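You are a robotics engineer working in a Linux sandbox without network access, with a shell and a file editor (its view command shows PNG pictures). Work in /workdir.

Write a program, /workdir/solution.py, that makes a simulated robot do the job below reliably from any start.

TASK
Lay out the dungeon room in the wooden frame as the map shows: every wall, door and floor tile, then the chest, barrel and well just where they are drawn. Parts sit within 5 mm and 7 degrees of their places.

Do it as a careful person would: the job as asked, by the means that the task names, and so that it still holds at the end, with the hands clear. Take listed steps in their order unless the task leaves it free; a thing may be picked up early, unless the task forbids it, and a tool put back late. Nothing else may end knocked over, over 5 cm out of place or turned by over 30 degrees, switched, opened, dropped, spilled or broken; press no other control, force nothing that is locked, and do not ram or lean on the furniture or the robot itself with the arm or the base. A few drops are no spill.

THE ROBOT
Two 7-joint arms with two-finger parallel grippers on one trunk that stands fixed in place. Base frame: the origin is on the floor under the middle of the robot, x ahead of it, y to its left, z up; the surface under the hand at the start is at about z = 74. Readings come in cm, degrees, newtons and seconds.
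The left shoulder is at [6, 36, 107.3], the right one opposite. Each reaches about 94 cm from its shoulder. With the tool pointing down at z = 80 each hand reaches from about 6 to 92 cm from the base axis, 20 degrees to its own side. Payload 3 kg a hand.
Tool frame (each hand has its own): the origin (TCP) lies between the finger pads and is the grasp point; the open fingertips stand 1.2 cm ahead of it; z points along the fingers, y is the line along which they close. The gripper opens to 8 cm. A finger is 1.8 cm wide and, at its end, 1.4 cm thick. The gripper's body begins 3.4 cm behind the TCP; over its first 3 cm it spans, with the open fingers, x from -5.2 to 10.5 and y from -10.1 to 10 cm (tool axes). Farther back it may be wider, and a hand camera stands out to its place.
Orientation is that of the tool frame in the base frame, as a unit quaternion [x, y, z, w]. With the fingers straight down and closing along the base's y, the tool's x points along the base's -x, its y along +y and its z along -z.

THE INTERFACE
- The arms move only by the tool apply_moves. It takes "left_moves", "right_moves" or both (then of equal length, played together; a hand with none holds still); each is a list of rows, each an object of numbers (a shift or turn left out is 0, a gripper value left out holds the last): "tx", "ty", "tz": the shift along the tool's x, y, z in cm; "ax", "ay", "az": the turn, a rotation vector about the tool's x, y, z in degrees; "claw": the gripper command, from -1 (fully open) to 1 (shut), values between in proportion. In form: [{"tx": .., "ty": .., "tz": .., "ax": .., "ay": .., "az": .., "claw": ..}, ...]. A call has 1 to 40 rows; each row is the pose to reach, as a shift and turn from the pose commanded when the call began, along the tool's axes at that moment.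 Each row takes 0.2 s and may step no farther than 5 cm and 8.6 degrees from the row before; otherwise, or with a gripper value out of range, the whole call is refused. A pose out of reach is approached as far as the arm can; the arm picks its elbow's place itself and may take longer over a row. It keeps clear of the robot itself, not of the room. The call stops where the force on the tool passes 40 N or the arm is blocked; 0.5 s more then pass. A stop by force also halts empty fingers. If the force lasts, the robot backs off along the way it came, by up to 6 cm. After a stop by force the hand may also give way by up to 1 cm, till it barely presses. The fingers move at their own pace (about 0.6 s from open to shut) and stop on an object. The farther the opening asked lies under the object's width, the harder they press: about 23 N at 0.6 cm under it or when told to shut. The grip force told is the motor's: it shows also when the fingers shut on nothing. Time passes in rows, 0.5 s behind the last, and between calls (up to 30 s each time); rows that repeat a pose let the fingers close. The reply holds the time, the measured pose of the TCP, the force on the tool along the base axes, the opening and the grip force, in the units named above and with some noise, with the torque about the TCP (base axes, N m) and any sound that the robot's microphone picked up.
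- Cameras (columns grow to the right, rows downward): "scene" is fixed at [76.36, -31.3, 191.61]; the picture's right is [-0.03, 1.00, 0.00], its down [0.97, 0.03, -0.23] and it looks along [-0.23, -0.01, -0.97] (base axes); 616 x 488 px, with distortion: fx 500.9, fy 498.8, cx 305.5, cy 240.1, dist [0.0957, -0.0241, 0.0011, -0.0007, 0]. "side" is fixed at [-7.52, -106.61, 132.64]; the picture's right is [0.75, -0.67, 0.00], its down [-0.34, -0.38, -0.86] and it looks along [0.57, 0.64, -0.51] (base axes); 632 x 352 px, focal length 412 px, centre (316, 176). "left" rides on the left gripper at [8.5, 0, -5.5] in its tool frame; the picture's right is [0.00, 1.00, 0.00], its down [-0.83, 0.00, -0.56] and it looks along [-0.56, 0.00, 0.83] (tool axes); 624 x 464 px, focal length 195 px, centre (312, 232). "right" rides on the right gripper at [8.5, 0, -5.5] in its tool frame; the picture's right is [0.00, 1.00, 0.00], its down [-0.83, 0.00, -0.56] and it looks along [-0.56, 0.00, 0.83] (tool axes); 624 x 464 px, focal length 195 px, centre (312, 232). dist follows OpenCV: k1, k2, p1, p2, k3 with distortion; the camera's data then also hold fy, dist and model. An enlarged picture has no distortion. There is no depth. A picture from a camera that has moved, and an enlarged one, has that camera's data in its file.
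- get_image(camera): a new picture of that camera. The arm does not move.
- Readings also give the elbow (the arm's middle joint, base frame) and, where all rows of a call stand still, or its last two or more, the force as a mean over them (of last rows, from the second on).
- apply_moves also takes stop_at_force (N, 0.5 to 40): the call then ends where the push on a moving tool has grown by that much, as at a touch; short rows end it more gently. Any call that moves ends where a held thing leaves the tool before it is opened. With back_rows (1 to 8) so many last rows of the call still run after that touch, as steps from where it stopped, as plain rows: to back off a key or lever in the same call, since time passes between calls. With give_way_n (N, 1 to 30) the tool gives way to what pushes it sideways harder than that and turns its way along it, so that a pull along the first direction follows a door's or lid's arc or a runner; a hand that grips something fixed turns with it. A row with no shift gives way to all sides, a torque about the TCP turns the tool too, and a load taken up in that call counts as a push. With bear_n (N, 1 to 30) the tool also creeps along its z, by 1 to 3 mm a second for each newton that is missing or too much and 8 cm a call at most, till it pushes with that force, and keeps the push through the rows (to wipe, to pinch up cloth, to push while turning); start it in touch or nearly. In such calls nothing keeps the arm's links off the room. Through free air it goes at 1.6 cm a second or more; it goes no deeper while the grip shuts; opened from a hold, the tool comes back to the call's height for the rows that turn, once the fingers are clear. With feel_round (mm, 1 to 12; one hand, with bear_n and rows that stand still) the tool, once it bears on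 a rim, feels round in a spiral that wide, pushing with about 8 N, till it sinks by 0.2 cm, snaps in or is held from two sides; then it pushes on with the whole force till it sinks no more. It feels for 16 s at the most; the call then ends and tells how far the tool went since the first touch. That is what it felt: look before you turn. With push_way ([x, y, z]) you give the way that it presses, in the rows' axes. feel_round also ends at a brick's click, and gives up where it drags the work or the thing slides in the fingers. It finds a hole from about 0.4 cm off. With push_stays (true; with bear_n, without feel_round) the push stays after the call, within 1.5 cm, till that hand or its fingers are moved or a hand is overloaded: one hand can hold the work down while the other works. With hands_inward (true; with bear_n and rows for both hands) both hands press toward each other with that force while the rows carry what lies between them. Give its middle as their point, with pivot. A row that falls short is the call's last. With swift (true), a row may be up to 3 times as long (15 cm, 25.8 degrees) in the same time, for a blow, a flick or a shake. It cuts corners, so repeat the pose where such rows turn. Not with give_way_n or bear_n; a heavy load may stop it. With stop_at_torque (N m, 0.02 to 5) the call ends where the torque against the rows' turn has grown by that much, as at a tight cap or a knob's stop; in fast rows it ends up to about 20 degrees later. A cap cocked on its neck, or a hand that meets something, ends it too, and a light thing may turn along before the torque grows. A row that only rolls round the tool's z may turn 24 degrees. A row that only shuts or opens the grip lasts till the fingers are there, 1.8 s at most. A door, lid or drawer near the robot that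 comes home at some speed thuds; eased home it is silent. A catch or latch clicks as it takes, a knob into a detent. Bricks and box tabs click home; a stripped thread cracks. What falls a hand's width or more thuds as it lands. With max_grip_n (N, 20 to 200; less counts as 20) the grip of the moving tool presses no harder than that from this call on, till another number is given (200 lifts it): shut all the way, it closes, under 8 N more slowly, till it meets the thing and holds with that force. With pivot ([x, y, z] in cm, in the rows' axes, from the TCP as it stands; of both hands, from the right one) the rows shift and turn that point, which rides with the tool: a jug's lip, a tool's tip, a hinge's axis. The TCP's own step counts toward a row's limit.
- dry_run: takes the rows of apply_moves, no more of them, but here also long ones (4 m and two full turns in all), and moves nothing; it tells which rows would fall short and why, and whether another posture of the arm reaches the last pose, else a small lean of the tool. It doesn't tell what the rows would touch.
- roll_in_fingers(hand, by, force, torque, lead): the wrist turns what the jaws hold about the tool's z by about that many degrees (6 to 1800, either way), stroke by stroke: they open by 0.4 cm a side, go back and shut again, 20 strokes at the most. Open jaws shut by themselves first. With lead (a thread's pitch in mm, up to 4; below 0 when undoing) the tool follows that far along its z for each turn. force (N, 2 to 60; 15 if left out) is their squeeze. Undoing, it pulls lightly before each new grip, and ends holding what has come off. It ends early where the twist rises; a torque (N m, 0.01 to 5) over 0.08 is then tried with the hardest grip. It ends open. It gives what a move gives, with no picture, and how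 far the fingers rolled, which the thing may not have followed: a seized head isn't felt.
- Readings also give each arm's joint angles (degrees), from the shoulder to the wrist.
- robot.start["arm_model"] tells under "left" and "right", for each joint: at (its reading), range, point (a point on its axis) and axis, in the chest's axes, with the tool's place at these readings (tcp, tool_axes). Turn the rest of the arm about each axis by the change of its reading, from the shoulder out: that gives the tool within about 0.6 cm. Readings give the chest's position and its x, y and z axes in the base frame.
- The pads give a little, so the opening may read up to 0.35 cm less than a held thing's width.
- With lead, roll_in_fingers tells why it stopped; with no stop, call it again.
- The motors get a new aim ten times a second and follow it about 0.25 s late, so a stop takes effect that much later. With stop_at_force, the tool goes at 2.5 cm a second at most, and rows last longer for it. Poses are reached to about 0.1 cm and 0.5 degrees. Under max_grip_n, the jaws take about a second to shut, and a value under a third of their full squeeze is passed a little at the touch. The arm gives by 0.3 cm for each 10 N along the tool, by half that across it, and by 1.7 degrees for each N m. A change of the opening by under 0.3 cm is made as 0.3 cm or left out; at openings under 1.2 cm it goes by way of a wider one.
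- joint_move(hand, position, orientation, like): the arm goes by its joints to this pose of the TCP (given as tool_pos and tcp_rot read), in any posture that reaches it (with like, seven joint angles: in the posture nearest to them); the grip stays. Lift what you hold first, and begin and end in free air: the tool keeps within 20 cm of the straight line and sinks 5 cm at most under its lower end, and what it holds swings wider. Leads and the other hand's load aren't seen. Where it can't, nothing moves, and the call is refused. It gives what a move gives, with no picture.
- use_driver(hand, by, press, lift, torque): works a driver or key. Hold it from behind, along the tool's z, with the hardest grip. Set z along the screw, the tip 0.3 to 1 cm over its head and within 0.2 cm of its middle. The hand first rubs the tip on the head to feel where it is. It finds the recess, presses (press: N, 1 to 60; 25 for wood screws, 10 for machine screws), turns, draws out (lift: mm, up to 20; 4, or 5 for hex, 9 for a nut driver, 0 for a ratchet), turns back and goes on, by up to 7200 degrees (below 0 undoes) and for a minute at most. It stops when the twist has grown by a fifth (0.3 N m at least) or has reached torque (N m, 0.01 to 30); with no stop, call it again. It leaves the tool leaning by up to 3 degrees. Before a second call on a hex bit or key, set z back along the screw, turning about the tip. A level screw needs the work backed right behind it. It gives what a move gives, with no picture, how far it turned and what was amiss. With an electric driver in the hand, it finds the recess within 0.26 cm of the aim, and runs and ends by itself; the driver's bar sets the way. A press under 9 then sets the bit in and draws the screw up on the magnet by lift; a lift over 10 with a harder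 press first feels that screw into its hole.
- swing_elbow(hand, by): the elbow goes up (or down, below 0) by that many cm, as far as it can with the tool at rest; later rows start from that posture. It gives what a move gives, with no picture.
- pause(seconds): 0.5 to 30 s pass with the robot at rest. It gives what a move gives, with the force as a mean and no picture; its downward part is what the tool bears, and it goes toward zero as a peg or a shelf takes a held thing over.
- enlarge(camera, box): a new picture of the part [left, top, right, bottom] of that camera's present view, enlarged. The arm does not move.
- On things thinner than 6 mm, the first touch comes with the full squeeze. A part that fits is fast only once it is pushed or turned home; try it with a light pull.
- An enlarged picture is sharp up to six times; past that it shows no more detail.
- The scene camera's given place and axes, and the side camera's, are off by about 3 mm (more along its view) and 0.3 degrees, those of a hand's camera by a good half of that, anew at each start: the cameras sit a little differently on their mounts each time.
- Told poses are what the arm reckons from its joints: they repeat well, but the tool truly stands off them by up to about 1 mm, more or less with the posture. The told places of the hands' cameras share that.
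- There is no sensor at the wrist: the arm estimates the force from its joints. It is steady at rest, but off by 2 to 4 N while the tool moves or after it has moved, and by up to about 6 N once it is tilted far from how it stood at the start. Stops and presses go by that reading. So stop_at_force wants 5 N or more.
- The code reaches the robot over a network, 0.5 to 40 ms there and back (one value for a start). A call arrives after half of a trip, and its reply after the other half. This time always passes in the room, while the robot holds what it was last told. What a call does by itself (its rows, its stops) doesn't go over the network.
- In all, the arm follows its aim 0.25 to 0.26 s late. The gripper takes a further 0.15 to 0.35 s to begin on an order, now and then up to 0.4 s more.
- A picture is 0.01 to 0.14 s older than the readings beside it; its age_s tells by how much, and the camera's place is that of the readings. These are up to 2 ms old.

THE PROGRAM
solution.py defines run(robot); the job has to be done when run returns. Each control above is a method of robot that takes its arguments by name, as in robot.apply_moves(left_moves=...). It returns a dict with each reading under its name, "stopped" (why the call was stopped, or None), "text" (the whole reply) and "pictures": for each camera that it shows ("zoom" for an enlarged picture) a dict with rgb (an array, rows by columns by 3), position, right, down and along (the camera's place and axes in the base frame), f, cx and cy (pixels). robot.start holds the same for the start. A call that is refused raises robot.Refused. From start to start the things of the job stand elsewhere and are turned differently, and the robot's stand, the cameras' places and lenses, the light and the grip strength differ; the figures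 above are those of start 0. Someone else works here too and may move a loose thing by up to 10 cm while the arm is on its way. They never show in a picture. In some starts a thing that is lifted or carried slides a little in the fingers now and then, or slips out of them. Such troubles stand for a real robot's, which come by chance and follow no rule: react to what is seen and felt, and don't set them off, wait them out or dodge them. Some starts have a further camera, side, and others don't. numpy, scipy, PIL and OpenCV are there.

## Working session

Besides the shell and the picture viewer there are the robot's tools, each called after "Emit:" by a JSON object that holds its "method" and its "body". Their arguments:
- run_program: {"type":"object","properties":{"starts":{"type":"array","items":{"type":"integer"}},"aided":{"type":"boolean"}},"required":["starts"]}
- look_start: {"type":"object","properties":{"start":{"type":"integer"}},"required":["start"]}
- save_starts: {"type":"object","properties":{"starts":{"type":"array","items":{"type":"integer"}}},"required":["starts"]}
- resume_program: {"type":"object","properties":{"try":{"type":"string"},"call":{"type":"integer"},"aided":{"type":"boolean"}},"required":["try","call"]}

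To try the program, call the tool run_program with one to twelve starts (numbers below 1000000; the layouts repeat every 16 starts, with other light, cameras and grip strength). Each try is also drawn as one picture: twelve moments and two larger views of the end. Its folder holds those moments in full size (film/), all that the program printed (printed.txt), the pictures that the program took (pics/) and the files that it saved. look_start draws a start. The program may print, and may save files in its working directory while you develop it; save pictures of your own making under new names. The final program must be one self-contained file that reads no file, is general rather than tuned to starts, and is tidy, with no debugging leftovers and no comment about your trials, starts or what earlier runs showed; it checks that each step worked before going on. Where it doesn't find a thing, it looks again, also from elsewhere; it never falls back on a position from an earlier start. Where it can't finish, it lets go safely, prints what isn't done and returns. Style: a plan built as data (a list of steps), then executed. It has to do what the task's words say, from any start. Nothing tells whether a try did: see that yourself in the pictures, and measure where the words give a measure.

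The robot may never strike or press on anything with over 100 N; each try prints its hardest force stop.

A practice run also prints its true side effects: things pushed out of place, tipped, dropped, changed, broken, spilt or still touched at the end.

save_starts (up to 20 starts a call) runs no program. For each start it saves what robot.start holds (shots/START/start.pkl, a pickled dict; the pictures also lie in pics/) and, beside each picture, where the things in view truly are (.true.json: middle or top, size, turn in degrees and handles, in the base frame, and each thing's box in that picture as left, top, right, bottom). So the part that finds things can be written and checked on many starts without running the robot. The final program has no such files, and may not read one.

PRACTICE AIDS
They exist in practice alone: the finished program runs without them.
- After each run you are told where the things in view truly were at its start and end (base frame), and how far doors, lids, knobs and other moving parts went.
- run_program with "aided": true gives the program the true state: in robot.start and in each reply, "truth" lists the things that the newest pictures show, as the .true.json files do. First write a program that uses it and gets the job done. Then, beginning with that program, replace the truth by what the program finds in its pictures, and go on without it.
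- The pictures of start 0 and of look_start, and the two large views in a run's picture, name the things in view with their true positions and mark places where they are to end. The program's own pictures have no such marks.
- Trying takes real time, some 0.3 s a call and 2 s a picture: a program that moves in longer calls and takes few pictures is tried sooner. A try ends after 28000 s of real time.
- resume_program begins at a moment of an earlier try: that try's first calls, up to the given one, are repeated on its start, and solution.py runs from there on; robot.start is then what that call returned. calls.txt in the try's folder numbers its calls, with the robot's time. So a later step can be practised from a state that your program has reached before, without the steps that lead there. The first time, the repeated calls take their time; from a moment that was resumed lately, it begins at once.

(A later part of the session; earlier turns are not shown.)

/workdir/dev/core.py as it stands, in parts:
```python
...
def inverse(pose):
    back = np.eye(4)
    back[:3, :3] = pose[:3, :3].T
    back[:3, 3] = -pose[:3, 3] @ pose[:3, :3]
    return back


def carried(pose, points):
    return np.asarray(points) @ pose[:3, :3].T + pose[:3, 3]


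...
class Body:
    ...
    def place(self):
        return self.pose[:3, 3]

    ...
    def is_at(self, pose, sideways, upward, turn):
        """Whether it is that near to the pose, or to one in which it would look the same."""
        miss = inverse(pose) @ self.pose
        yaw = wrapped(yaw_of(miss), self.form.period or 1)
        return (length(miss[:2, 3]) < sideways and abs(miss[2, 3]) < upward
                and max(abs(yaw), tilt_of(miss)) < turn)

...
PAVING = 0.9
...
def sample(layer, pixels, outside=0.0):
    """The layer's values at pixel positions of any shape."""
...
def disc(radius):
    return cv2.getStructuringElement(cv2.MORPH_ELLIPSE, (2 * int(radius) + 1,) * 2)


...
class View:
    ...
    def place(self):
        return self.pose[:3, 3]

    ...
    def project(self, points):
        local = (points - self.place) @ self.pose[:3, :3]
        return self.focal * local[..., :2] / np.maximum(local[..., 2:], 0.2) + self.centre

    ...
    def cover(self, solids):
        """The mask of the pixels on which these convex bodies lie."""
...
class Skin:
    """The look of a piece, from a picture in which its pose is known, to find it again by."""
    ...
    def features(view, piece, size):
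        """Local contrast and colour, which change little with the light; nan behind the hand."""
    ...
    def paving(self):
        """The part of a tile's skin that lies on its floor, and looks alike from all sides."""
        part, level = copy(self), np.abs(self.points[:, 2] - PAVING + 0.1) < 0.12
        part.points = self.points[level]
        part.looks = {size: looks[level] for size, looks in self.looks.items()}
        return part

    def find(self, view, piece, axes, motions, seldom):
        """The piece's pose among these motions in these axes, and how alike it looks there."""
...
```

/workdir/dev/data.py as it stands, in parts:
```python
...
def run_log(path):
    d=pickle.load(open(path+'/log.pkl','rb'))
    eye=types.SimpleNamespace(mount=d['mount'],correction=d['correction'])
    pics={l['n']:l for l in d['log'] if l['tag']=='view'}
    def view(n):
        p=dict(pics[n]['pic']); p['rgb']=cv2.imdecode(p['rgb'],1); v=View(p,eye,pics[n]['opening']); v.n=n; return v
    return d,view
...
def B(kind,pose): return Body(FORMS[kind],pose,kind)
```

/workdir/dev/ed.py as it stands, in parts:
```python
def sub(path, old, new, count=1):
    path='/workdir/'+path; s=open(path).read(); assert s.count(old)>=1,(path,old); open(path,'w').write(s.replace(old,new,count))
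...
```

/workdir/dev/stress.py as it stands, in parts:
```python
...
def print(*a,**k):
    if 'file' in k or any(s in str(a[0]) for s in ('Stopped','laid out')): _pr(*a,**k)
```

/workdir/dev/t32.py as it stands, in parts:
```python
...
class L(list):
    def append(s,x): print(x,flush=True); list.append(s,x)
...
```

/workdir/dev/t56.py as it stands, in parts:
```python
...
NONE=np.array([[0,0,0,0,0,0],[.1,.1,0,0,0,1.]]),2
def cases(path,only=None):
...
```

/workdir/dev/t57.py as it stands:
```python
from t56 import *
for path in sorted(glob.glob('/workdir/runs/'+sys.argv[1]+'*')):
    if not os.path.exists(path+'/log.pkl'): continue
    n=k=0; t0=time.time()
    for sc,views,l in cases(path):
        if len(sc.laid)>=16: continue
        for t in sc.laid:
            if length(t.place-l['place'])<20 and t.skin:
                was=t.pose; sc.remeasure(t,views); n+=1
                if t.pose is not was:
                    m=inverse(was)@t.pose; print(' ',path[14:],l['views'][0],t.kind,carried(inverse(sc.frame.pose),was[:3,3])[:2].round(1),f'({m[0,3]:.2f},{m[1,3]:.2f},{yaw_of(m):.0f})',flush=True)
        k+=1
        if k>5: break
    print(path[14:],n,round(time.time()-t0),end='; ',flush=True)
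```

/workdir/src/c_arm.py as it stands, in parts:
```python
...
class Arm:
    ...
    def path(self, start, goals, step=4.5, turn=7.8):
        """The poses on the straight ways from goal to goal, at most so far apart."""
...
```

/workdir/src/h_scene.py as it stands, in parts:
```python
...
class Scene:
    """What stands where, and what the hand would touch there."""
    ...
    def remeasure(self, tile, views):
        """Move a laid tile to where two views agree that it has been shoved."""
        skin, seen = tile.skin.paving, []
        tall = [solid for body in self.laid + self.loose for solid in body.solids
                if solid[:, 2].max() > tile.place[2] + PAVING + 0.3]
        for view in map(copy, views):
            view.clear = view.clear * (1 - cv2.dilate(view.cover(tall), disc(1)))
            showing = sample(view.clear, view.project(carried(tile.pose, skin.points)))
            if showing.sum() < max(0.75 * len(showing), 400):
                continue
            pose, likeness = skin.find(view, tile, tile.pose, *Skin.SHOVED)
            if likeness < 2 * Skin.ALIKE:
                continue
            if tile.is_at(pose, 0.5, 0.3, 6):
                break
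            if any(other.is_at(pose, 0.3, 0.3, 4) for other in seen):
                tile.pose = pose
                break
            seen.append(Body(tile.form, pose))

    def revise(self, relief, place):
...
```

View /workdir/dev/o.png

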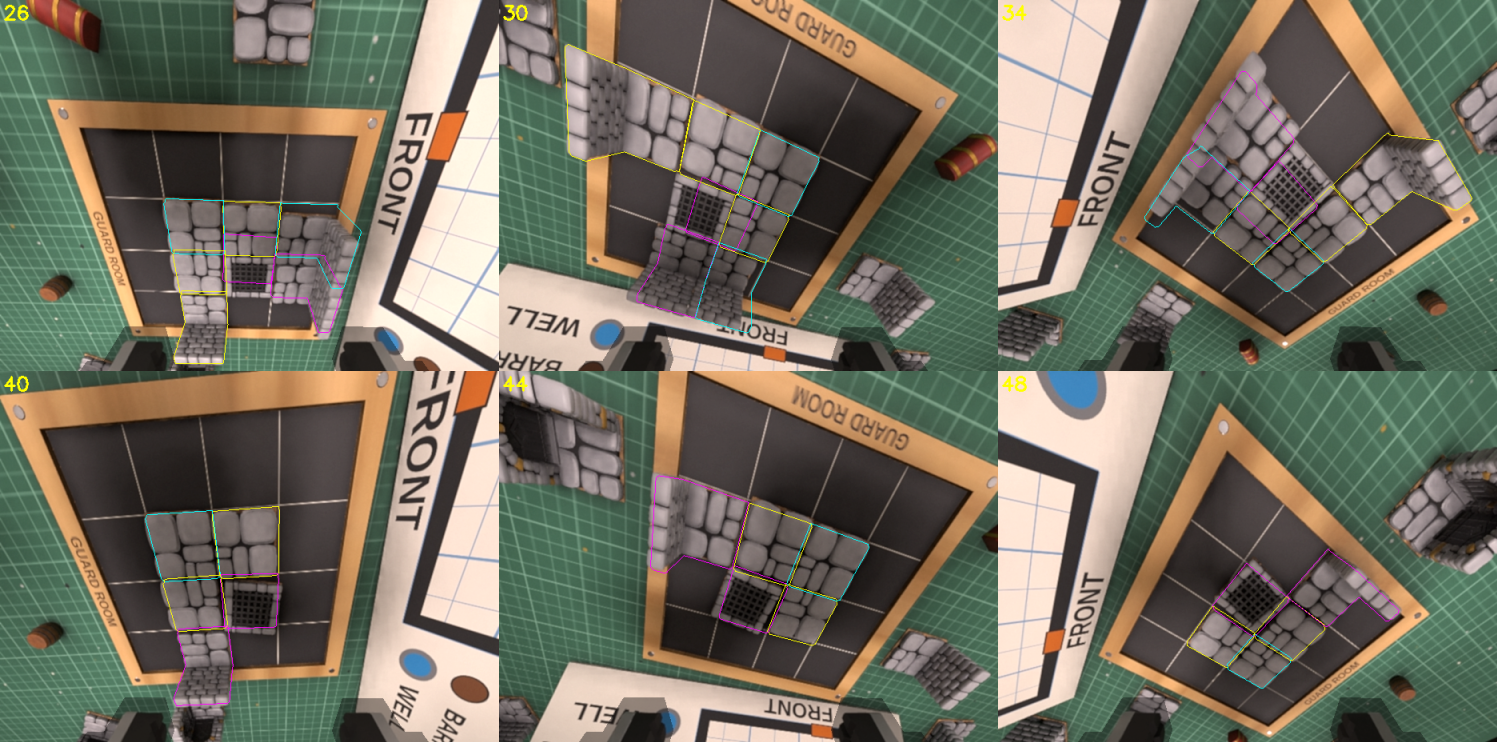

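```bash
cd /workdir && python - <<'EOF'
import sys; sys.path.insert(0,'dev')
from ed import sub
sub('src/h_scene.py','''            if tile.is_at(pose, 0.5, 0.3, 6):
                break
            if any(other.is_at(pose, 0.3, 0.3, 4) for other in seen):
                tile.pose = pose
                break
''','''            if any(other.is_at(pose, 0.3, 0.3, 4) for other in seen):
                if not tile.is_at(pose, 0.5, 0.3, 6):
                    tile.pose = pose
                return
''')
EOF
cat > dev/t58.py <<'EOF'
from t56 import *
sc0,_,_=next(cases('/workdir/runs/033_start104',[87]))
d,view=run_log('/workdir/runs/034_start104')
for l in d['log']:
    if l['tag']=='revise' and l['views'][0]==26:
        sc=Scene(d['frame'],d['board']); sc.laid=[B(*x) for x in l['laid']]; sc.loose=[B(*x) for x in l['loose']]
        g=[t for t in sc.laid if t.kind=='grate'][0]; g.skin=[t for t in sc0.laid if t.kind=='grate'][0].skin
        vs=[view(n) for n in l['views']]
        for v in vs: p,k=g.skin.paving.find(v,g,g.pose,*Skin.SHOVED); print(k,p[:2,3])
        sc.remeasure(g,vs); print(g.place)
EOF
cd dev; python t58.py; (timeout 500 python t57.py "03[23]" 2>&1 | grep -v "start104 1" > /tmp/a.txt & timeout 500 python t57.py "02[5-8]" > /tmp/b.txt 2>&1; wait; grep -o "  0.*)$" /tmp/a.txt /tmp/b.txt); sed -n '/def route/,/return None/p' ../src/i_moves.py
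```

```text
0.45692152 [ 63.77623295 -37.83883099]
0.6332636 [ 63.79371414 -39.73113435]
0.78762144 [ 63.81170749 -39.70948677]
[ 63.81170749 -39.70948677  75.01532081]
/tmp/a.txt:  032_start90 60 flagstone [-2.5  2.6] (-2.35,-0.59,3)
/tmp/a.txt:  032_start95 48 flagstone [-2.5  2.6] (2.75,0.22,8)
/tmp/a.txt:  032_start96 83 flagstone [-2.5  2.5] (0.36,-2.40,-1)
/tmp/a.txt:  033_start102 45 flagstone [-2.5  2.5] (2.48,-0.02,-8)
/tmp/a.txt:  033_start104 87 flagstone [2.6 2.6] (1.84,0.02,-2)
/tmp/a.txt:  033_start104 87 grate [ 2.6 -2.6] (1.87,0.16,-2)
/tmp/a.txt:  033_start104 87 door [ 2.6 -7.7] (-0.91,-0.80,-30)
/tmp/a.txt:  033_start109 47 flagstone [-2.5  2.5] (2.75,0.24,6)
/tmp/b.txt:  025_start52 61 flagstone [-2.4  2.6] (-0.54,2.51,0)
/tmp/b.txt:  026_start64 46 flagstone [-2.5  2.6] (0.56,-2.38,3)
/tmp/b.txt:  028_start83 124 flagstone [2.6 2.9] (0.11,-0.55,1)
/tmp/b.txt:  028_start86 69 flagstone [-2.5  2.6] (2.44,-0.07,-6)
    def route(self, goal, opening, load=None):
        """The poses that lead to the goal, or None. A load goes low, and around tall things."""
        def room(pose):
            return min(ground.room_under(carried(pose, points)) - more for ground, points, more in passing)

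        arm, scene, start = self.arm, self.scene, self.arm.pose
        terrain = Terrain(scene.bodies, scene.table + (0.0 if load else WALL_TOP))
        shell, middle = hand_form(round(opening, 1)).shell, np.zeros(3)
        passing = [(terrain, shell, 0.0)]
        if load:
            held = inverse(start) @ load.pose
            shell, middle = carried(held, load.form.shell), carried(held, load.form.bounds.mean(0))
            pieces = Terrain([scene.board, *scene.laid, *scene.loose], scene.table - SLIDE)
            passing += [(terrain, shell, 0.0), (pieces, shell, SLIDE)]
        bottom, end = min(((carried(pose, shell)[:, 2].min(), pose) for pose in (start, goal)),
                          key=first_item)
        line = terrain.track([carried(start, middle), carried(goal, middle)], bottom - HEADROOM,
                             end[2, 3] + 3.4 - bottom, arm)
        along = np.r_[0, np.cumsum(length(np.diff(line, axis=0)) + 1e-6)]
        steps = max(along[-1] / (2.2 if load else 4.0), length(arm.angles(goal) - arm.angles(start)) / 7.5)
        parts = spaced(0, 1, 1 / max(steps, 1))
        places = np.column_stack([np.interp(parts * along[-1], along, axis) for axis in line.T])
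        poses = [shifted(*place - carried(pose, middle)[:2]) @ pose
                 for place, pose in zip(places, arm.between(start, goal, parts))]
        leeway = min(arm.leeway(start), arm.leeway(goal), 0)
        for _ in range(3):
            poses[1:-1] = [arm.within_reach(pose, leeway) for pose in poses[1:-1]]
            heights = np.array([pose[2, 3] for pose in poses])
            needed = heights + [HEADROOM - room(pose) for pose in poses]
            heights = np.maximum(heights, grey_closing(maximum_filter1d(needed, 3), 4, mode="nearest"))
            poses = [at_height(pose, z) for pose, z in zip(poses, heights)]
            if min(map(arm.leeway, poses)) > leeway - 1.0:
                return [poses[0], *poses, poses[-1], goal]
        return None
```

```bash
cd /workdir && cat > dev/t58.py <<'EOF'
from t56 import *
C=[('032_start90',60),('032_start95',48),('032_start96',83),('033_start102',45),('033_start104',87),('033_start109',47),('025_start52',61),('026_start64',46),('028_start83',124),('028_start86',69)]
def like(sk,v,t,pose,size):
    f=sk.features(v,t,size); e=sample(f,v.project(carried(pose,sk.points)),np.nan)-sk.looks[size]
    a=e+sk.looks[size]; ok=np.isfinite(a[:,0]); cc=np.corrcoef(a[ok,0],sk.looks[size][ok,0])[0,1]
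    return cc
for run,n in C[int(sys.argv[1])::2]:
  for sc,views,l in cases('/workdir/runs/'+run,[n]):
    for t in sc.laid:
        loc=carried(inverse(sc.frame.pose),t.place)[:2].round(1)
        if not t.skin or not (n in(87,124) and loc[0]>0 and loc[0]<4 or abs(loc-(-2.5,2.5)).max()<.5): continue
        out=[]; sk=t.skin.paving
        for v in map(copy,views):
            tall=[s for b in sc.laid+sc.loose for s in b.solids if s[:,2].max()>t.place[2]+PAVING+.3]
            v.clear=v.clear*(1-cv2.dilate(v.cover(tall),disc(1)))
            p,k=sk.find(v,t,t.pose,*Skin.SHOVED); p0,k0=sk.find(v,t,t.pose,*NONE); m=inverse(t.pose)@p
            out.append(f'({m[0,3]:.1f},{m[1,3]:.1f}) {k:.2f}/{k0:.2f} cc {like(sk,v,t,p,.14):.2f}/{like(sk,v,t,p0,.14):.2f}')
        print(run,t.kind,loc,' | '.join(out),flush=True)
EOF
cd dev; (python t58.py 0 > /tmp/a.txt & python t58.py 1 > /tmp/b.txt; wait; cat /tmp/a.txt /tmp/b.txt)
```

```text
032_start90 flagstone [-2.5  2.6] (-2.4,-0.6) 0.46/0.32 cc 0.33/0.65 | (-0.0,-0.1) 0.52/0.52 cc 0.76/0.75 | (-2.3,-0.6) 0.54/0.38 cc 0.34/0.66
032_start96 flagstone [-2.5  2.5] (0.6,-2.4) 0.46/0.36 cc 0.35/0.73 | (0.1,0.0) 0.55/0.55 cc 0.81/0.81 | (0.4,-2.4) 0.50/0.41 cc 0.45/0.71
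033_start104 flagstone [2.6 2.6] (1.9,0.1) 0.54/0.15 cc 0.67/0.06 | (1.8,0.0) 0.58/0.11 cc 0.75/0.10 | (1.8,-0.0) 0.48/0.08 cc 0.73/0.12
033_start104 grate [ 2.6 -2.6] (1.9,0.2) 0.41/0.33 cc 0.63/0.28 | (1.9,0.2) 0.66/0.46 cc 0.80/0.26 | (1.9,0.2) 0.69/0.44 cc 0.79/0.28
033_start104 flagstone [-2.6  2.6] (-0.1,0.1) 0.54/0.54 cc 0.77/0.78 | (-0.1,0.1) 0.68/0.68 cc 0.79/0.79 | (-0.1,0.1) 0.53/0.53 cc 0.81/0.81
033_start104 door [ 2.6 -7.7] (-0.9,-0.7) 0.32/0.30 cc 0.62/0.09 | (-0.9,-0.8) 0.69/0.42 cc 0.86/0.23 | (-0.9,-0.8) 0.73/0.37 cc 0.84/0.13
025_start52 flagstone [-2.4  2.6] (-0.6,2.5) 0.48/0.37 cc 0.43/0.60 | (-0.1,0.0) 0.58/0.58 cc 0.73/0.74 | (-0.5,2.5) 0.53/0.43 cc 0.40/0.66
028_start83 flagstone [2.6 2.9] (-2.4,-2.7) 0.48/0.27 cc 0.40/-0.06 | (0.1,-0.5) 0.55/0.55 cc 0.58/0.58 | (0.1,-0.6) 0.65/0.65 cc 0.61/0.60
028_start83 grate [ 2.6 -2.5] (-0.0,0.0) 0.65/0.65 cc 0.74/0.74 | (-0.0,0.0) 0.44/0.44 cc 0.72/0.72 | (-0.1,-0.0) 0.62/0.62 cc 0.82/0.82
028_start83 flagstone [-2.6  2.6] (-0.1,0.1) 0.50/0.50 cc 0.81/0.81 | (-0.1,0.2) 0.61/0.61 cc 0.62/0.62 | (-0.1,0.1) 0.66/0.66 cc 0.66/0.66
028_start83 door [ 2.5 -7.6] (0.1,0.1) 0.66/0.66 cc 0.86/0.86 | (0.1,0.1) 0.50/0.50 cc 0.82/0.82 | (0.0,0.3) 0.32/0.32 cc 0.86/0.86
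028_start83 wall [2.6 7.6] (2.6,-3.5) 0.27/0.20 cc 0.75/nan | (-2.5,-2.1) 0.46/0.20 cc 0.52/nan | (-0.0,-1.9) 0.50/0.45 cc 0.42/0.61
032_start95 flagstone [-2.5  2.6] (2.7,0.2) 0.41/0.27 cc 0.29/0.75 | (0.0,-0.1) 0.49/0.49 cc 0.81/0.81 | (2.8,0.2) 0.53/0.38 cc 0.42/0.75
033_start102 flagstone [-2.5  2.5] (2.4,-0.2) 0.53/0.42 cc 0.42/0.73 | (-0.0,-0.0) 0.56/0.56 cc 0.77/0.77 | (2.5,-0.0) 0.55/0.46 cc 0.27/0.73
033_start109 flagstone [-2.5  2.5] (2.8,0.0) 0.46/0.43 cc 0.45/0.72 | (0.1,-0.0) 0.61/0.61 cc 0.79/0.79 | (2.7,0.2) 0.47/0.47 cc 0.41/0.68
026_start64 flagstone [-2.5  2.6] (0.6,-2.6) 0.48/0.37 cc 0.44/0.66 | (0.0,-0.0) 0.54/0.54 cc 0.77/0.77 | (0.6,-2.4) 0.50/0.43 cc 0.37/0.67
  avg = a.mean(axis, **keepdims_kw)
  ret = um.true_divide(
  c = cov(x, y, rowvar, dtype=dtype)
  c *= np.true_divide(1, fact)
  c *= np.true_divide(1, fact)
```

```bash
cd /workdir; wc -l src/*.py; cat src/g_skin.py; cat dev/t56.py dev/t57.py dev/t58.py
```

```text
   157 src/a_base.py
   302 src/b_models.py
   143 src/c_arm.py
   162 src/d_view.py
   160 src/e_frame.py
   197 src/f_sight.py
    81 src/g_paint.py
    99 src/g_skin.py
   146 src/g_stereo.py
   277 src/h_scene.py
   296 src/i_moves.py
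   138 src/j_plan.py
   387 src/k_work.py
   160 src/l_job.py
  2705 total


# ---------------------------------------------------------------------------- following a piece

def first_hits(piece, origin, rays):
    """Where rays from one point first meet the piece, in its own axes; nan where they miss."""
    origin, rays = carried(inverse(piece.pose), origin), rays @ piece.pose[:3, :3]
    nearest = np.full(len(rays), np.nan)
    for planes in piece.form.planes:
        slopes = rays @ planes[:, :3].T
        reach = -(planes[:, :3] @ origin + planes[:, 3]) / np.where(slopes == 0, 1e-9, slopes)
        entry = np.where(slopes < 0, reach, -np.inf).max(1)
        leave = np.where(slopes >= 0, reach, np.inf).min(1)
        nearest = np.fmin(nearest, np.where(entry < leave, entry, np.nan))
    return origin + nearest[:, None] * rays


class Skin:
    """The look of a piece, from a picture in which its pose is known, to find it again by."""

    COARSE, FINE = 0.14, 0.05       # the sizes of the detail that is compared
    ALIKE = 0.2
    # The motions to try, and which part of them seldom happens.
    IN_FINGERS = lattice(spaced(-1.4, 1.4, 0.2), [0], spaced(-0.8, 1.8, 0.2),
                         [0], spaced(-30, 30, 3), [0]), 0
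    LET_GO = lattice(spaced(-0.6, 0.6, 0.2), spaced(-0.6, 0.6, 0.2), spaced(-0.4, 0.8, 0.4),
                     [0], [0], spaced(-8, 8, 4)), 2
    SLID = lattice(spaced(-0.8, 0.8, 0.2), spaced(-0.8, 0.8, 0.2), [0], [0], [0], spaced(-8, 8, 4)), 2
    SHOVED = lattice(spaced(-2.7, 2.7, 0.3), spaced(-2.7, 2.7, 0.3), [0], [0], [0], spaced(-35, 35, 5)), 2

    def __init__(self, view, piece):
        self.scale = view.scale(piece.place)
        mask = cv2.erode(view.cover(piece.solids), disc(0.08 * self.scale)) * view.clear
        pixels = np.argwhere(mask > 0)[:, ::-1].astype(float)
        pixels = np.random.default_rng(0).permutation(pixels)[:2500]
        points = first_hits(piece, view.place, view.rays(pixels))
        looks = [sample(self.features(view, piece, size), pixels) for size in (self.COARSE, self.FINE)]
        valid = np.isfinite(np.hstack([points, *looks])).all(1)
        self.points = points[valid]
        self.looks = {self.COARSE: looks[0][valid], self.FINE: looks[1][valid]}

    @staticmethod
    def features(view, piece, size):
        """Local contrast and colour, which change little with the light; nan behind the hand."""
        red, green, blue = view.logs
        sigma = size * view.scale(piece.place)
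        grey = (red + green + blue) / 3
        layers = [grey - blurred(grey, 2.5 * sigma + 3), 0.6 * (red - green), 0.6 * (blue - green)]
        features = blurred(np.dstack(layers), sigma)
        features[view.clear == 0] = np.nan
        return features

    @cached_property
    def paving(self):
        """The part of a tile's skin that lies on its floor, and looks alike from all sides."""
        part, level = copy(self), np.abs(self.points[:, 2] - PAVING + 0.1) < 0.12
        part.points = self.points[level]
        part.looks = {size: looks[level] for size, looks in self.looks.items()}
        return part

    def find(self, view, piece, axes, motions, seldom):
        """The piece's pose among these motions in these axes, and how alike it looks there."""
        def posed(motion):
            return axes @ shifted(*motion[:3], motion[3:]) @ inverse(axes) @ piece.pose

        def errors(poses, size, count):
            points = np.array([carried(pose, self.points[:count]) for pose in poses])
            return sample(features[size], view.project(points), np.nan) - self.looks[size][:count]

        def unlikeness(poses, size, count):
            squares = np.minimum((errors(poses, size, count) ** 2).sum(-1) / spreads[size], 3.0)
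            return np.nan_to_num(squares, nan=1.2).mean(-1)

        def refined(motion, free):
            steps = np.diag([0.03, 0.03, 0.03, 0.5, 0.5, 0.5])[free]
            for size, count in [(self.COARSE, 800)] * 6 + [(self.FINE, 2500)] * 6:
                probes = np.vstack([np.zeros(6), steps, -steps])
                here, *around = errors([posed(motion + probe) for probe in probes], size, count)
                slopes = np.subtract(*np.split(np.array(around), 2)) / 2
                valid = np.isfinite(slopes.sum(0) + here).all(-1)
                weights = 1 / np.sqrt(1 + 4 * (here[valid] ** 2).sum(-1, keepdims=True) / spreads[size])
                slopes = (slopes[:, valid] * weights).reshape(len(steps), -1)
                normal = slopes @ slopes.T
                change = np.linalg.solve(normal + (1e-3 * normal.trace() + 1e-9) * np.eye(len(steps)),
                                         slopes @ (here[valid] * weights).ravel())
                motion = motion - np.clip(change, -6, 6) @ steps
            return motion

        spreads = {size: looks[:, 0].var() + 1e-3 for size, looks in self.looks.items()}
        features = {size: self.features(view, piece, size) for size in self.looks}
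        rough = unlikeness([posed(motion) for motion in motions], self.COARSE, 300)
        free, usual = np.ptp(motions, axis=0) > 0, np.abs(motions[:, seldom]) < 1e-6
        found = [refined(motion, free & (np.arange(6) != seldom))
                 for motion in (np.zeros(6), motions[usual][rough[usual].argmin()])]
        found += [refined(motion, free) for motion in motions[np.argsort(rough)[:2]]]
        scores = unlikeness([posed(motion) for motion in found], self.FINE, 2500)
        best = np.argmin(scores + [0.01 * length(motion[:3]) + 0.25 * min(abs(motion[seldom]), 0.4)
                                   for motion in found])
        return posed(found[best]), 1 - scores[best] / 1.5
import os; os.environ['OMP_NUM_THREADS']=os.environ['OPENBLAS_NUM_THREADS']='1'
from data import *
import time
cv2.setNumThreads(1)
NONE=np.array([[0,0,0,0,0,0],[.1,.1,0,0,0,1.]]),2
def cases(path,only=None):
    d,view=run_log(path); skins=[]
    for l in d['log']:
        if l['tag']=='skin' and not l['held']: skins.append(l)
        if l['tag']!='revise' or length((l['place']-d['frame'][:3,3])[:2])>20: continue
        if only and l['views'][0] not in only: continue
        sc=Scene(d['frame'],d['board']); sc.laid=[B(*x) for x in l['laid']]; sc.loose=[B(*x) for x in l['loose']]
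        for t in sc.laid:
            c=[s for s in skins if length(s['pose'][:3,3]-t.place)<.6 and s['kind']==t.kind and abs(wrapped(yaw_of(s['pose'])-yaw_of(t.pose)))<5]
            if c:
                s=c[-1]
                if 'skin' not in s: s['skin']=Skin(view(s['ref'][0]),B(t.kind,s['ref'][1]))
                t.skin=s['skin']
        yield sc,[view(n) for n in l['views']],l
if __name__=='__main__':
  for sc,views,l in cases(glob.glob('/workdir/runs/'+sys.argv[1]+'*')[0],eval(sys.argv[2])):
    for t in sc.laid:
        if not t.skin: continue
        res=[]
        for v in views:
            tall=[s for b in sc.laid+sc.loose if b is not t for s in b.solids if s[:,2].max()>t.place[2]+PAVING+.5 and length((s.mean(0)-v.place)[:2])<length((t.place-v.place)[:2])+1]
            v=copy(v); v.clear=v.clear*(1-v.cover(tall))
            sk=t.skin.shown(v,t)
            if len(sk.points)<300: res.append(f'n{len(sk.points)}'); continue
            p,like=sk.find(v,t,t.pose,*Skin.SHOVED); m=inverse(t.pose)@p
            res.append(f'n{len(sk.points)} {like:.2f} ({m[0,3]:.2f},{m[1,3]:.2f},{yaw_of(m):.0f})')
        print(l['views'][0],t.kind,carried(inverse(sc.frame.pose),t.place)[:2].round(1),' | '.join(res),flush=True)
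from t56 import *
for path in sorted(glob.glob('/workdir/runs/'+sys.argv[1]+'*')):
    if not os.path.exists(path+'/log.pkl'): continue
    n=k=0; t0=time.time()
    for sc,views,l in cases(path):
        if len(sc.laid)>=16: continue
        for t in sc.laid:
            if length(t.place-l['place'])<20 and t.skin:
                was=t.pose; sc.remeasure(t,views); n+=1
                if t.pose is not was:
                    m=inverse(was)@t.pose; print(' ',path[14:],l['views'][0],t.kind,carried(inverse(sc.frame.pose),was[:3,3])[:2].round(1),f'({m[0,3]:.2f},{m[1,3]:.2f},{yaw_of(m):.0f})',flush=True)
        k+=1
        if k>5: break
    print(path[14:],n,round(time.time()-t0),end='; ',flush=True)
from t56 import *
C=[('032_start90',60),('032_start95',48),('032_start96',83),('033_start102',45),('033_start104',87),('033_start109',47),('025_start52',61),('026_start64',46),('028_start83',124),('028_start86',69)]
def like(sk,v,t,pose,size):
    f=sk.features(v,t,size); e=sample(f,v.project(carried(pose,sk.points)),np.nan)-sk.looks[size]
    a=e+sk.looks[size]; ok=np.isfinite(a[:,0]); cc=np.corrcoef(a[ok,0],sk.looks[size][ok,0])[0,1]
    return cc
for run,n in C[int(sys.argv[1])::2]:
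  for sc,views,l in cases('/workdir/runs/'+run,[n]):
    for t in sc.laid:
        loc=carried(inverse(sc.frame.pose),t.place)[:2].round(1)
        if not t.skin or not (n in(87,124) and loc[0]>0 and loc[0]<4 or abs(loc-(-2.5,2.5)).max()<.5): continue
        out=[]; sk=t.skin.paving
        for v in map(copy,views):
            tall=[s for b in sc.laid+sc.loose for s in b.solids if s[:,2].max()>t.place[2]+PAVING+.3]
            v.clear=v.clear*(1-cv2.dilate(v.cover(tall),disc(1)))
            p,k=sk.find(v,t,t.pose,*Skin.SHOVED); p0,k0=sk.find(v,t,t.pose,*NONE); m=inverse(t.pose)@p
            out.append(f'({m[0,3]:.1f},{m[1,3]:.1f}) {k:.2f}/{k0:.2f} cc {like(sk,v,t,p,.14):.2f}/{like(sk,v,t,p0,.14):.2f}')
        print(run,t.kind,loc,' | '.join(out),flush=True)
```

```bash
cd /workdir; cat src/h_scene.py
```

```text
# ---------------------------------------------------------------------------- the scene

class Scene:
    """What stands where, and what the hand would touch there."""

    def __init__(self, frame, board):
        self.frame, self.board = Body(FRAME, frame, "frame"), Body(MAP, board, "map")
        self.loose, self.laid, self.lost = [], [], []

    @property
    def table(self):
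        return self.frame.place[2] - FRAME_FLOOR

    @property
    def fixed(self):
        return [self.frame, self.board, *self.laid]

    @property
    def bodies(self):
        return self.fixed + self.loose

    def in_frame(self, place):
        return self.frame.pose @ upright(*place)

    def on_mat(self, piece):
        return abs(piece.bottom - self.table) < 0.02 and any(
            rest[2, :3] @ piece.pose[2, :3] > 0.9999 for rest in piece.form.rests)

    def astray(self):
        """The loose pieces that do not stand upright on the mat."""
        return [piece for piece in self.loose if tilt_of(piece.pose) > 1 or not self.on_mat(piece)]

    def lose(self, piece):
        """Note that the piece is somewhere about its pose, but no longer known to be there."""
        for pieces in (self.loose, self.laid, self.lost):
            if piece in pieces:
                pieces.remove(piece)
        if piece.kind:
            self.lost.append(piece)

    def known(self, view, others=()):
        """1 where the view would show the mat if no loose piece but the others lay there."""
        hidden = cv2.dilate(view.cover(joined(body.solids for body in [*self.fixed, *others])), disc(2))
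        return view.clear * view.over_mat * (1 - hidden)

    def recognise(self, views):
        """Find the pieces that stand on the mat anew."""
        astray = self.astray()
        masked = [(view, self.known(view, astray)) for view in views]
        found = recognise(masked, Hull(masked, MAT_LOW, MAT_HIGH, self.table))
        self.loose, self.lost = astray + found, []
        for piece in found:
            showing = [view for view in views if view.shows(piece.place)]
            piece.match = self.fit(piece, showing, (0.25, 0.15))
            piece.kind = kind_of(piece, showing, self.besides(piece) + self.laid + [self.board])

    def settled(self, piece):
        """The piece's pose, put exactly on the mat if it very nearly rests there."""
        pose = piece.pose
        if not piece.form.period:
            pose = pose @ upright(yaw=np.degrees(np.arctan2(-pose[2, 0], pose[2, 1])))
        rest = max(piece.form.rests, key=lambda rest: rest[2, :3] @ pose[2, :3])
        level = Body(piece.form, upright(yaw=yaw_of(pose @ inverse(rest))) @ rest)
        level.pose = shifted(*(piece.middle - level.middle)[:2], self.table - level.bottom) @ level.pose
        fits = (tilt_of(pose @ inverse(rest)) < (7 if piece.kind not in PROPS else 20)
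                and abs(level.middle[2] - piece.middle[2]) < 0.35
                and self.frame.gap_to(carried(level.pose, piece.form.probes)) > 0)
        return level.pose if fits else pose

    def best_guess(self, piece, relief, place):
        """How well the relief near the place shows a lost piece, and in which pose."""
        views = [(view, self.known(view, self.loose)) for view in relief.views]
        blank = [np.zeros(view.solid.shape, np.uint8) for view in relief.views]
        merits = [(-np.inf, None)]
        for guess, heap in relief.guesses(piece, self.bodies, place):
            guess.pose = self.settled(guess)
            if self.on_mat(guess):
                fit_piece(guess, views, (0.4, 0.2))
            merits.append((relief.merit(guess, heap, self.bodies) - 0.06 * len(piece.form.faces[0])
                           + explained(guess, views, blank) / GRAIN ** 2 / len(views), guess))
        return max(merits, key=first_item)

    def level_under(self, point):
        column = point - np.outer(np.arange(0, point[2] - self.table, 0.02), UP)
        solid = np.min([body.gaps_to(column) for body in self.bodies], 0) < 0
        return column[solid, 2].max(initial=self.table)

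    def colours(self, prop, views, place=None):
        others = [body for body in self.bodies if body is not prop]
        return Colours(prop, views, others, prop.place if place is None else place)

    def search_by_colour(self, prop, views, place):
        """How well the views show a lost prop near the place, and in which pose."""
        colours = self.colours(prop, views, place)
        guesses = joined(colours.guesses(spot, self.level_under(spot))
                         for spot in colours.spots(place, self.table))
        resting = sorted(((overlap + 0.015 * (tilt_of(pose) < 1) + 0.06 * prop.is_at(pose, 0.6, 0.3, 12), pose)
                          for overlap, pose in map(colours.fitted, guesses)), key=first_item)[-3:]
        leaning = [colours.fitted(pose, ANY_WAY) for _, pose in resting]
        return max(resting + [(overlap - 0.1, pose) for overlap, pose in leaning],
                   key=first_item, default=(0, None))

    def found(self, piece, pose):
        piece.pose, piece.inspected = pose, True
        self.lost.remove(piece)
        self.loose.append(piece)

    def loosen(self, piece, pose):
        self.lose(piece)
        self.found(piece, pose)

    def remeasure(self, tile, views):
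        """Move a laid tile to where two views agree that it has been shoved."""
        skin, seen = tile.skin.paving, []
        tall = [solid for body in self.laid + self.loose for solid in body.solids
                if solid[:, 2].max() > tile.place[2] + PAVING + 0.3]
        for view in map(copy, views):
            view.clear = view.clear * (1 - cv2.dilate(view.cover(tall), disc(1)))
            showing = sample(view.clear, view.project(carried(tile.pose, skin.points)))
            if showing.sum() < max(0.75 * len(showing), 400):
                continue
            pose, likeness = skin.find(view, tile, tile.pose, *Skin.SHOVED)
            if likeness < 2 * Skin.ALIKE:
                continue
            if any(other.is_at(pose, 0.3, 0.3, 4) for other in seen):
                if not tile.is_at(pose, 0.5, 0.3, 6):
                    tile.pose = pose
                return
            seen.append(Body(tile.form, pose))

    def revise(self, relief, place):
        """Give up the poses that the relief contradicts, and find the lost pieces in it."""
        if len(self.laid) < CELLS ** 2:     # a full frame leaves its tiles no room to shift
            for tile in self.laid:
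                if length(tile.place - place) < 20 and tile.skin:
                    self.remeasure(tile, relief.views)
        for piece in self.laid + self.loose:
            if length(piece.place - place) < 20 and relief.contradicts(piece):
                self.lose(piece)
        while props := [prop for prop in self.lost if prop.kind in PROPS]:
            overlap, pose, prop = max(((*self.search_by_colour(prop, relief.views, place), prop)
                                       for prop in props), key=first_item)
            if overlap < Colours.ALIKE:
                break
            self.found(prop, pose)
        while stones := [piece for piece in self.lost if piece.form not in (CHEST, BARREL)]:
            merit, guess, piece = max(((*self.best_guess(piece, relief, place), piece)
                                       for piece in stones), key=first_item)
            if merit < 0:
                break
            guess.pose = relief.right_way_up(guess)
            if tilt_of(guess.pose) < 1:
                piece.kind = kind_of(guess, relief.views, self.bodies[1:]) or piece.kind
            self.found(piece, guess.pose)
        for tile, pose in self.riders(relief):
            self.loosen(tile, pose)

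    def riders(self, relief):
        """The laid tiles that have one edge up on a neighbour, each with its pose."""
        top = self.frame.place[2] + PAVING
        points = relief.points[np.abs(relief.points[:, 2] - top - 0.4) < 1.0]
        over = points * (1, 1, 0) + (top + 0.6) * UP
        points = points[np.all([body.gaps_to(over) > 0.5 for body in self.bodies], 0)]
        tiles = [tile for tile in self.laid if tile.kind not in PROPS]
        paving = joined(points[tile.gaps_to(points * (1, 1, 0) + top * UP) < 0.2, 2] for tile in tiles)

        def rise(side):
            x, y, _ = carried(inverse(side), points).T
            strip = points[(np.abs(x - 1.4) < 0.9) & (np.abs(y) < 2.3), 2]
            return np.percentile(strip, 25) - np.median(paving) if len(strip) > 25 else 0

        tipped = shifted(0.25) @ about((-HALF, 0, 0), shifted(turn=(0, -np.degrees(PAVING / TILE), 0)))
        sides = [max((tile.pose @ upright(yaw=yaw) for yaw in range(0, 360, 90)), key=rise) for tile in tiles]
        return [(tile, side @ tipped @ inverse(side) @ tile.pose)
                for tile, side in zip(tiles, sides) if rise(side) > 0.38]

    def besides(self, piece):
        return [other for other in self.loose if other is not piece]

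    def fit(self, piece, views, reaches):
        usable = [(view, self.known(view, self.besides(piece))) for view in views]
        return fit_piece(piece, usable, reaches)

    def surprise(self, view, place):
        """A spot near the place where the view does not show what is thought to be there, or None."""
        scale = view.scale(place)
        expected = view.cover(joined(piece.solids for piece in self.loose))
        extra = (view.solid > 0.5) & (cv2.dilate(expected, disc(0.5 * scale)) == 0)
        missing = (view.solid < 0.5) & (cv2.erode(expected, disc(0.4 * scale)) > 0)
        wrong = np.uint8((extra | missing) & (self.known(view) > 0))
        for blob in blobs(cv2.morphologyEx(wrong, cv2.MORPH_OPEN, disc(0.2 * scale)), 20):
            spot = view.on_level(np.argwhere(blob).mean(0)[::-1], self.table + 1)
            if length(spot - place) < 20 and blob.sum() > 0.8 * view.scale(spot) ** 2:
                return spot
        return None

    def blockers(self, bodies, margin=0.0, ignore=None):
        """The loose pieces that any of the bodies touches; None if one touches something fixed.

        A positive margin asks for that much room at least; a negative one forgives that much.
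        """
        def room(usual):
            return max(usual, margin) if margin > 0 else usual + margin

        fixed = [(self.board, 0.5), (self.frame, 0.1)] + [(piece, 0.2) for piece in self.laid]
        for body in bodies:
            if body.edges[:, 2].min() < self.table + room(0.12):
                return None
            if any(body.touches(other, room(usual)) for other, usual in fixed):
                return None
        return [piece for piece in self.besides(ignore)
                if any(body.touches(piece, room(0.35)) for body in bodies)]

    def free_spots(self, piece, arm):
        """Places on the mat with room for the hand around them, the best first."""
        radii, bearings = lattice(spaced(33, 70, 3), spaced(-60, 60, 4)).T
        spots = np.array([arm.around(radius, bearing, self.table) for radius, bearing in zip(radii, bearings)])
        bodies = [self.frame, self.board, *self.besides(piece)]
        room = np.min([body.gaps_to(spots + UP) for body in bodies], 0)
        for place in piece.former:
            room = np.minimum(room, 5 + length(spots - place) / 2)
        merit = np.minimum(room, 11.0) - 0.08 * length(spots - piece.place)
        if tilt_of(piece.pose) > 5:     # the hand has to lean to stand it up, now or at the next move
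            merit += np.minimum(room, 18.0) / 2 - np.maximum(np.abs(radii - 53) - 5, 0) / 2
        x, y, _ = spots.T
        at_edge = (x < MAT_LOW[0] + 10) | (y < MAT_LOW[1] + 14) | (y > MAT_HIGH[1] - 14)
        merit[at_edge | (room < 5) | (length(spots - piece.place) < 5)] = -np.inf
        return spots[spread_out(spots, merit, 8, 3)]


class Terrain:
    """The height of everything on the table, as a map in which all things are a little wider."""

    LOW, HIGH, STEP, COARSE = np.array([0.0, -120.0]), np.array([114.0, 48.0]), 0.25, 6
    NEIGHBOURS = [(1, 0), (0, 1), (1, 1), (1, -1), (2, 1), (1, 2), (2, -1), (1, -2)]

    def __init__(self, bodies, floor, wider=0.75):
        heights = np.full(((self.HIGH - self.LOW) / self.STEP).astype(int), floor, np.float32)
        points = np.vstack([carried(body.pose, body.form.shell) for body in bodies])
        np.maximum.at(heights, self.cells(points, heights.shape), points[:, 2].astype(np.float32))
        self.heights = cv2.erode(cv2.dilate(heights, disc(3)), disc(3 - wider / self.STEP))

    def cells(self, points, shape):
        return tuple(np.clip(np.round((points[..., axis] - self.LOW[axis]) / self.STEP).astype(int),
                             0, shape[axis] - 1) for axis in (0, 1))

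    def room_under(self, points):
        """The least room under a set of points, or under each of several sets."""
        return (points[..., 2] - self.heights[self.cells(points, self.heights.shape)]).min(-1)

    def track(self, ends, level, hand_over, arm):
        """A smooth line over the table between two points, around what rises above the level.

        What travels is about a tile wide at the bottom, and a hand wide from hand_over up.
        """
        step = self.STEP * self.COARSE
        coarse = self.heights[::self.COARSE, ::self.COARSE]
        climb = np.maximum(cv2.dilate(coarse, disc(3)), cv2.dilate(coarse, disc(7)) - hand_over) - level
        places = self.LOW + step * lattice(*map(np.arange, coarse.shape))
        radii = length(places - arm.shoulder[:2])
        costs = (1 + 0.8 * np.maximum(climb.ravel(), 0) + 2 * np.maximum(np.abs(radii - 52) - 20, 0)
                 + 3 * np.maximum(MAT_LOW[0] + 8 - places[:, 0], 0))
        nodes = np.arange(coarse.size).reshape(coarse.shape)[:-2, 2:-2].ravel()
        onward = nodes + np.dot(self.NEIGHBOURS, (coarse.shape[1], 1))[:, None]
        weights = length(self.NEIGHBOURS)[:, None] * (costs[nodes] + costs[onward])
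        graph = coo_matrix((weights.ravel(), (np.tile(nodes, len(onward)), onward.ravel())),
                           (coarse.size,) * 2)
        first, last = (length(places - end[:2]).argmin() for end in ends)
        before = dijkstra(graph, False, last, return_predecessors=True)[1]
        chain = [first]
        while before[chain[-1]] >= 0:
            chain.append(before[chain[-1]])
        line = np.vstack([ends[0][:2], places[chain[1:-1]], ends[1][:2]])
        line[1:-1] = (line[:-2] + 2 * line[1:-1] + line[2:]) / 4
        return line
```

```bash
cd /workdir; cat > /tmp/e.py <<'E'
import sys; sys.path.insert(0,'dev')
from ed import sub
sub('src/g_skin.py','''    def find(self, view, piece, axes, motions, seldom):''','''    def agreement(self, view, piece, pose):
        """The correlation between the skin's light and shade and the view's, at that pose."""
        features = self.features(view, piece, self.COARSE)
        shown = sample(features, view.project(carried(pose, self.points)), np.nan)[:, 0]
        valid = np.isfinite(shown)
        return np.corrcoef(shown[valid], self.looks[self.COARSE][valid, 0])[0, 1] if valid.sum() > 300 else 0

    def find(self, view, piece, axes, motions, seldom):''')
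sub('src/h_scene.py','''            pose, likeness = skin.find(view, tile, tile.pose, *Skin.SHOVED)
            if likeness < 2 * Skin.ALIKE:
                continue
''','''            if skin.agreement(view, tile, tile.pose) > Skin.AGREED:
                return
            pose, _ = skin.find(view, tile, tile.pose, *Skin.SHOVED)
            if skin.agreement(view, tile, pose) < Skin.AGREED:
                continue
''')
sub('src/g_skin.py','''    ALIKE = 0.2
''','''    ALIKE, AGREED = 0.2, 0.55
''')
E
python /tmp/e.py; cat dev/mk.sh; dev/mk.sh; head -20 dev/data.py; nproc; free -g
```

```text
#!/bin/sh
cd /workdir; cat src/*.py dev/wrap.py > solution.py; cat src/*.py > dev/core.py; python -c "import ast;ast.parse(open('solution.py').read())"; wc -l dev/core.py
2714 dev/core.py
import sys,glob,pickle,types
sys.path.insert(0,'/workdir/dev')
import numpy as np
np.set_printoptions(suppress=True,linewidth=200)
import lib
from stats2 import truth
src=''.join(open(f).read() for f in sorted(glob.glob('/workdir/src/*.py')))
open('/workdir/dev/core.py','w').write(src)
from core import *
def load(path):
    d=pickle.load(open(path+'/log.pkl','rb'))
    eye=types.SimpleNamespace(mount=d['mount'],correction=d['correction'])
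    V={}
    for l in d['log']: V.setdefault(l['tag'],[]).append(View(l['pic'],eye,l['opening']))
    return d,V
RUNS={int(p.split('start')[-1]):p for p in sorted(glob.glob('/workdir/runs/00[56]_*'))}
KIND={'flagstone tile':'flagstone','iron grate tile':'grate','straight wall tile':'wall','door wall tile':'door','blind corner tile':'corner','double door corner tile':'door corner'}
def run_log(path):
    d=pickle.load(open(path+'/log.pkl','rb'))
    eye=types.SimpleNamespace(mount=d['mount'],correction=d['correction'])
2
               total        used        free      shared  buff/cache   available
Mem:               3           0           2           0           1           3
Swap:              0           0           0
```

```bash
cd /workdir/dev; (timeout 570 python t57.py "03[234]" > /tmp/a.txt 2>&1 &  timeout 570 python t57.py "02[5-8]" > /tmp/b.txt 2>&1; wait); cat /tmp/a.txt; echo; cat /tmp/b.txt
```

```text
032_start90 4 1; 032_start91 4 5; 032_start92 15 7; 032_start93 4 2; 032_start94 15 2; 032_start95 4 1; 032_start96 7 1; 032_start97 4 1; 032_start98 4 1; 032_start99 4 2; 033_start100 4 1; 033_start101 4 1; 033_start102 4 1; 033_start103 5 1;   033_start104 87 flagstone [2.6 2.6] (1.84,0.02,-2)
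  033_start104 87 grate [ 2.6 -2.6] (1.87,0.16,-2)
  033_start104 87 door [ 2.6 -7.7] (-0.91,-0.80,-30)
  033_start104 122 flagstone [2.6 2.6] (1.79,0.06,-2)
  033_start104 122 grate [ 2.6 -2.6] (1.80,0.15,-2)
  033_start104 122 door [ 2.6 -7.7] (-0.92,-0.81,-30)
  033_start104 145 flagstone [2.6 2.6] (1.75,0.20,-1)
  033_start104 145 grate [ 2.6 -2.6] (1.76,0.19,-2)
  033_start104 145 door [ 2.6 -7.7] (-0.81,-0.81,-29)
  033_start104 168 flagstone [2.6 2.6] (1.72,0.24,-1)
  033_start104 168 grate [ 2.6 -2.6] (1.72,0.19,-1)
  033_start104 168 door [ 2.6 -7.7] (-0.81,-0.82,-29)
  033_start104 191 flagstone [2.6 2.6] (1.70,0.28,-1)
  033_start104 191 grate [ 2.6 -2.6] (1.71,0.22,-1)
  033_start104 191 door [ 2.6 -7.7] (-0.81,-0.81,-29)
033_start104 44 65; 033_start105 4 3; 033_start106 11 3; 033_start107 4 1; 033_start108 10 4; 033_start109 4 1; 034_start104 3 0; 
025_start48 19 13; 025_start49 4 1; 025_start51 4 1; 025_start52 4 1; 025_start53 4 2; 025_start56 4 1; 025_start57 4 1; 025_start58 7 2; 025_start59 14 4; 025_start62 4 1; 025_start63 4 3; 026_start64 6 1; 026_start66 4 1; 026_start67 4 2; 026_start70 0 0; 026_start71 4 2; 026_start74 4 4; 026_start75 4 1; 026_start76 4 1; 026_start77 4 1; 026_start79 4 1; 027_start70 5 0; 028_start80 6 5; 028_start81 36 16; 028_start82 15 6;   028_start83 124 flagstone [2.6 2.9] (0.11,-0.55,1)
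028_start83 28 15; 028_start84 12 2; 028_start85 4 1; 028_start86 4 1; 028_start87 4 2; 028_start88 4 1; 028_start89 11 4; 
```

```bash
cd /workdir; awk 'length>115{print FILENAME": "FNR}' src/*.py; python -m pyflakes dev/core.py 2>&1 | head; cd dev; timeout 500 python sim.py "range(0,4)" 0.3 2>&1 | tail -12
```

```text
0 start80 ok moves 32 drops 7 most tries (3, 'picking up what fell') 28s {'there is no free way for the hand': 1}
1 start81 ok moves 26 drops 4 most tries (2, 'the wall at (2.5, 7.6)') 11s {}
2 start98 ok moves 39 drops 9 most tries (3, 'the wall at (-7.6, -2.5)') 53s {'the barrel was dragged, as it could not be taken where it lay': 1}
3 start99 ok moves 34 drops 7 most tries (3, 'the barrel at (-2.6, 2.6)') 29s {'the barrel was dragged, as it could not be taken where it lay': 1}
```

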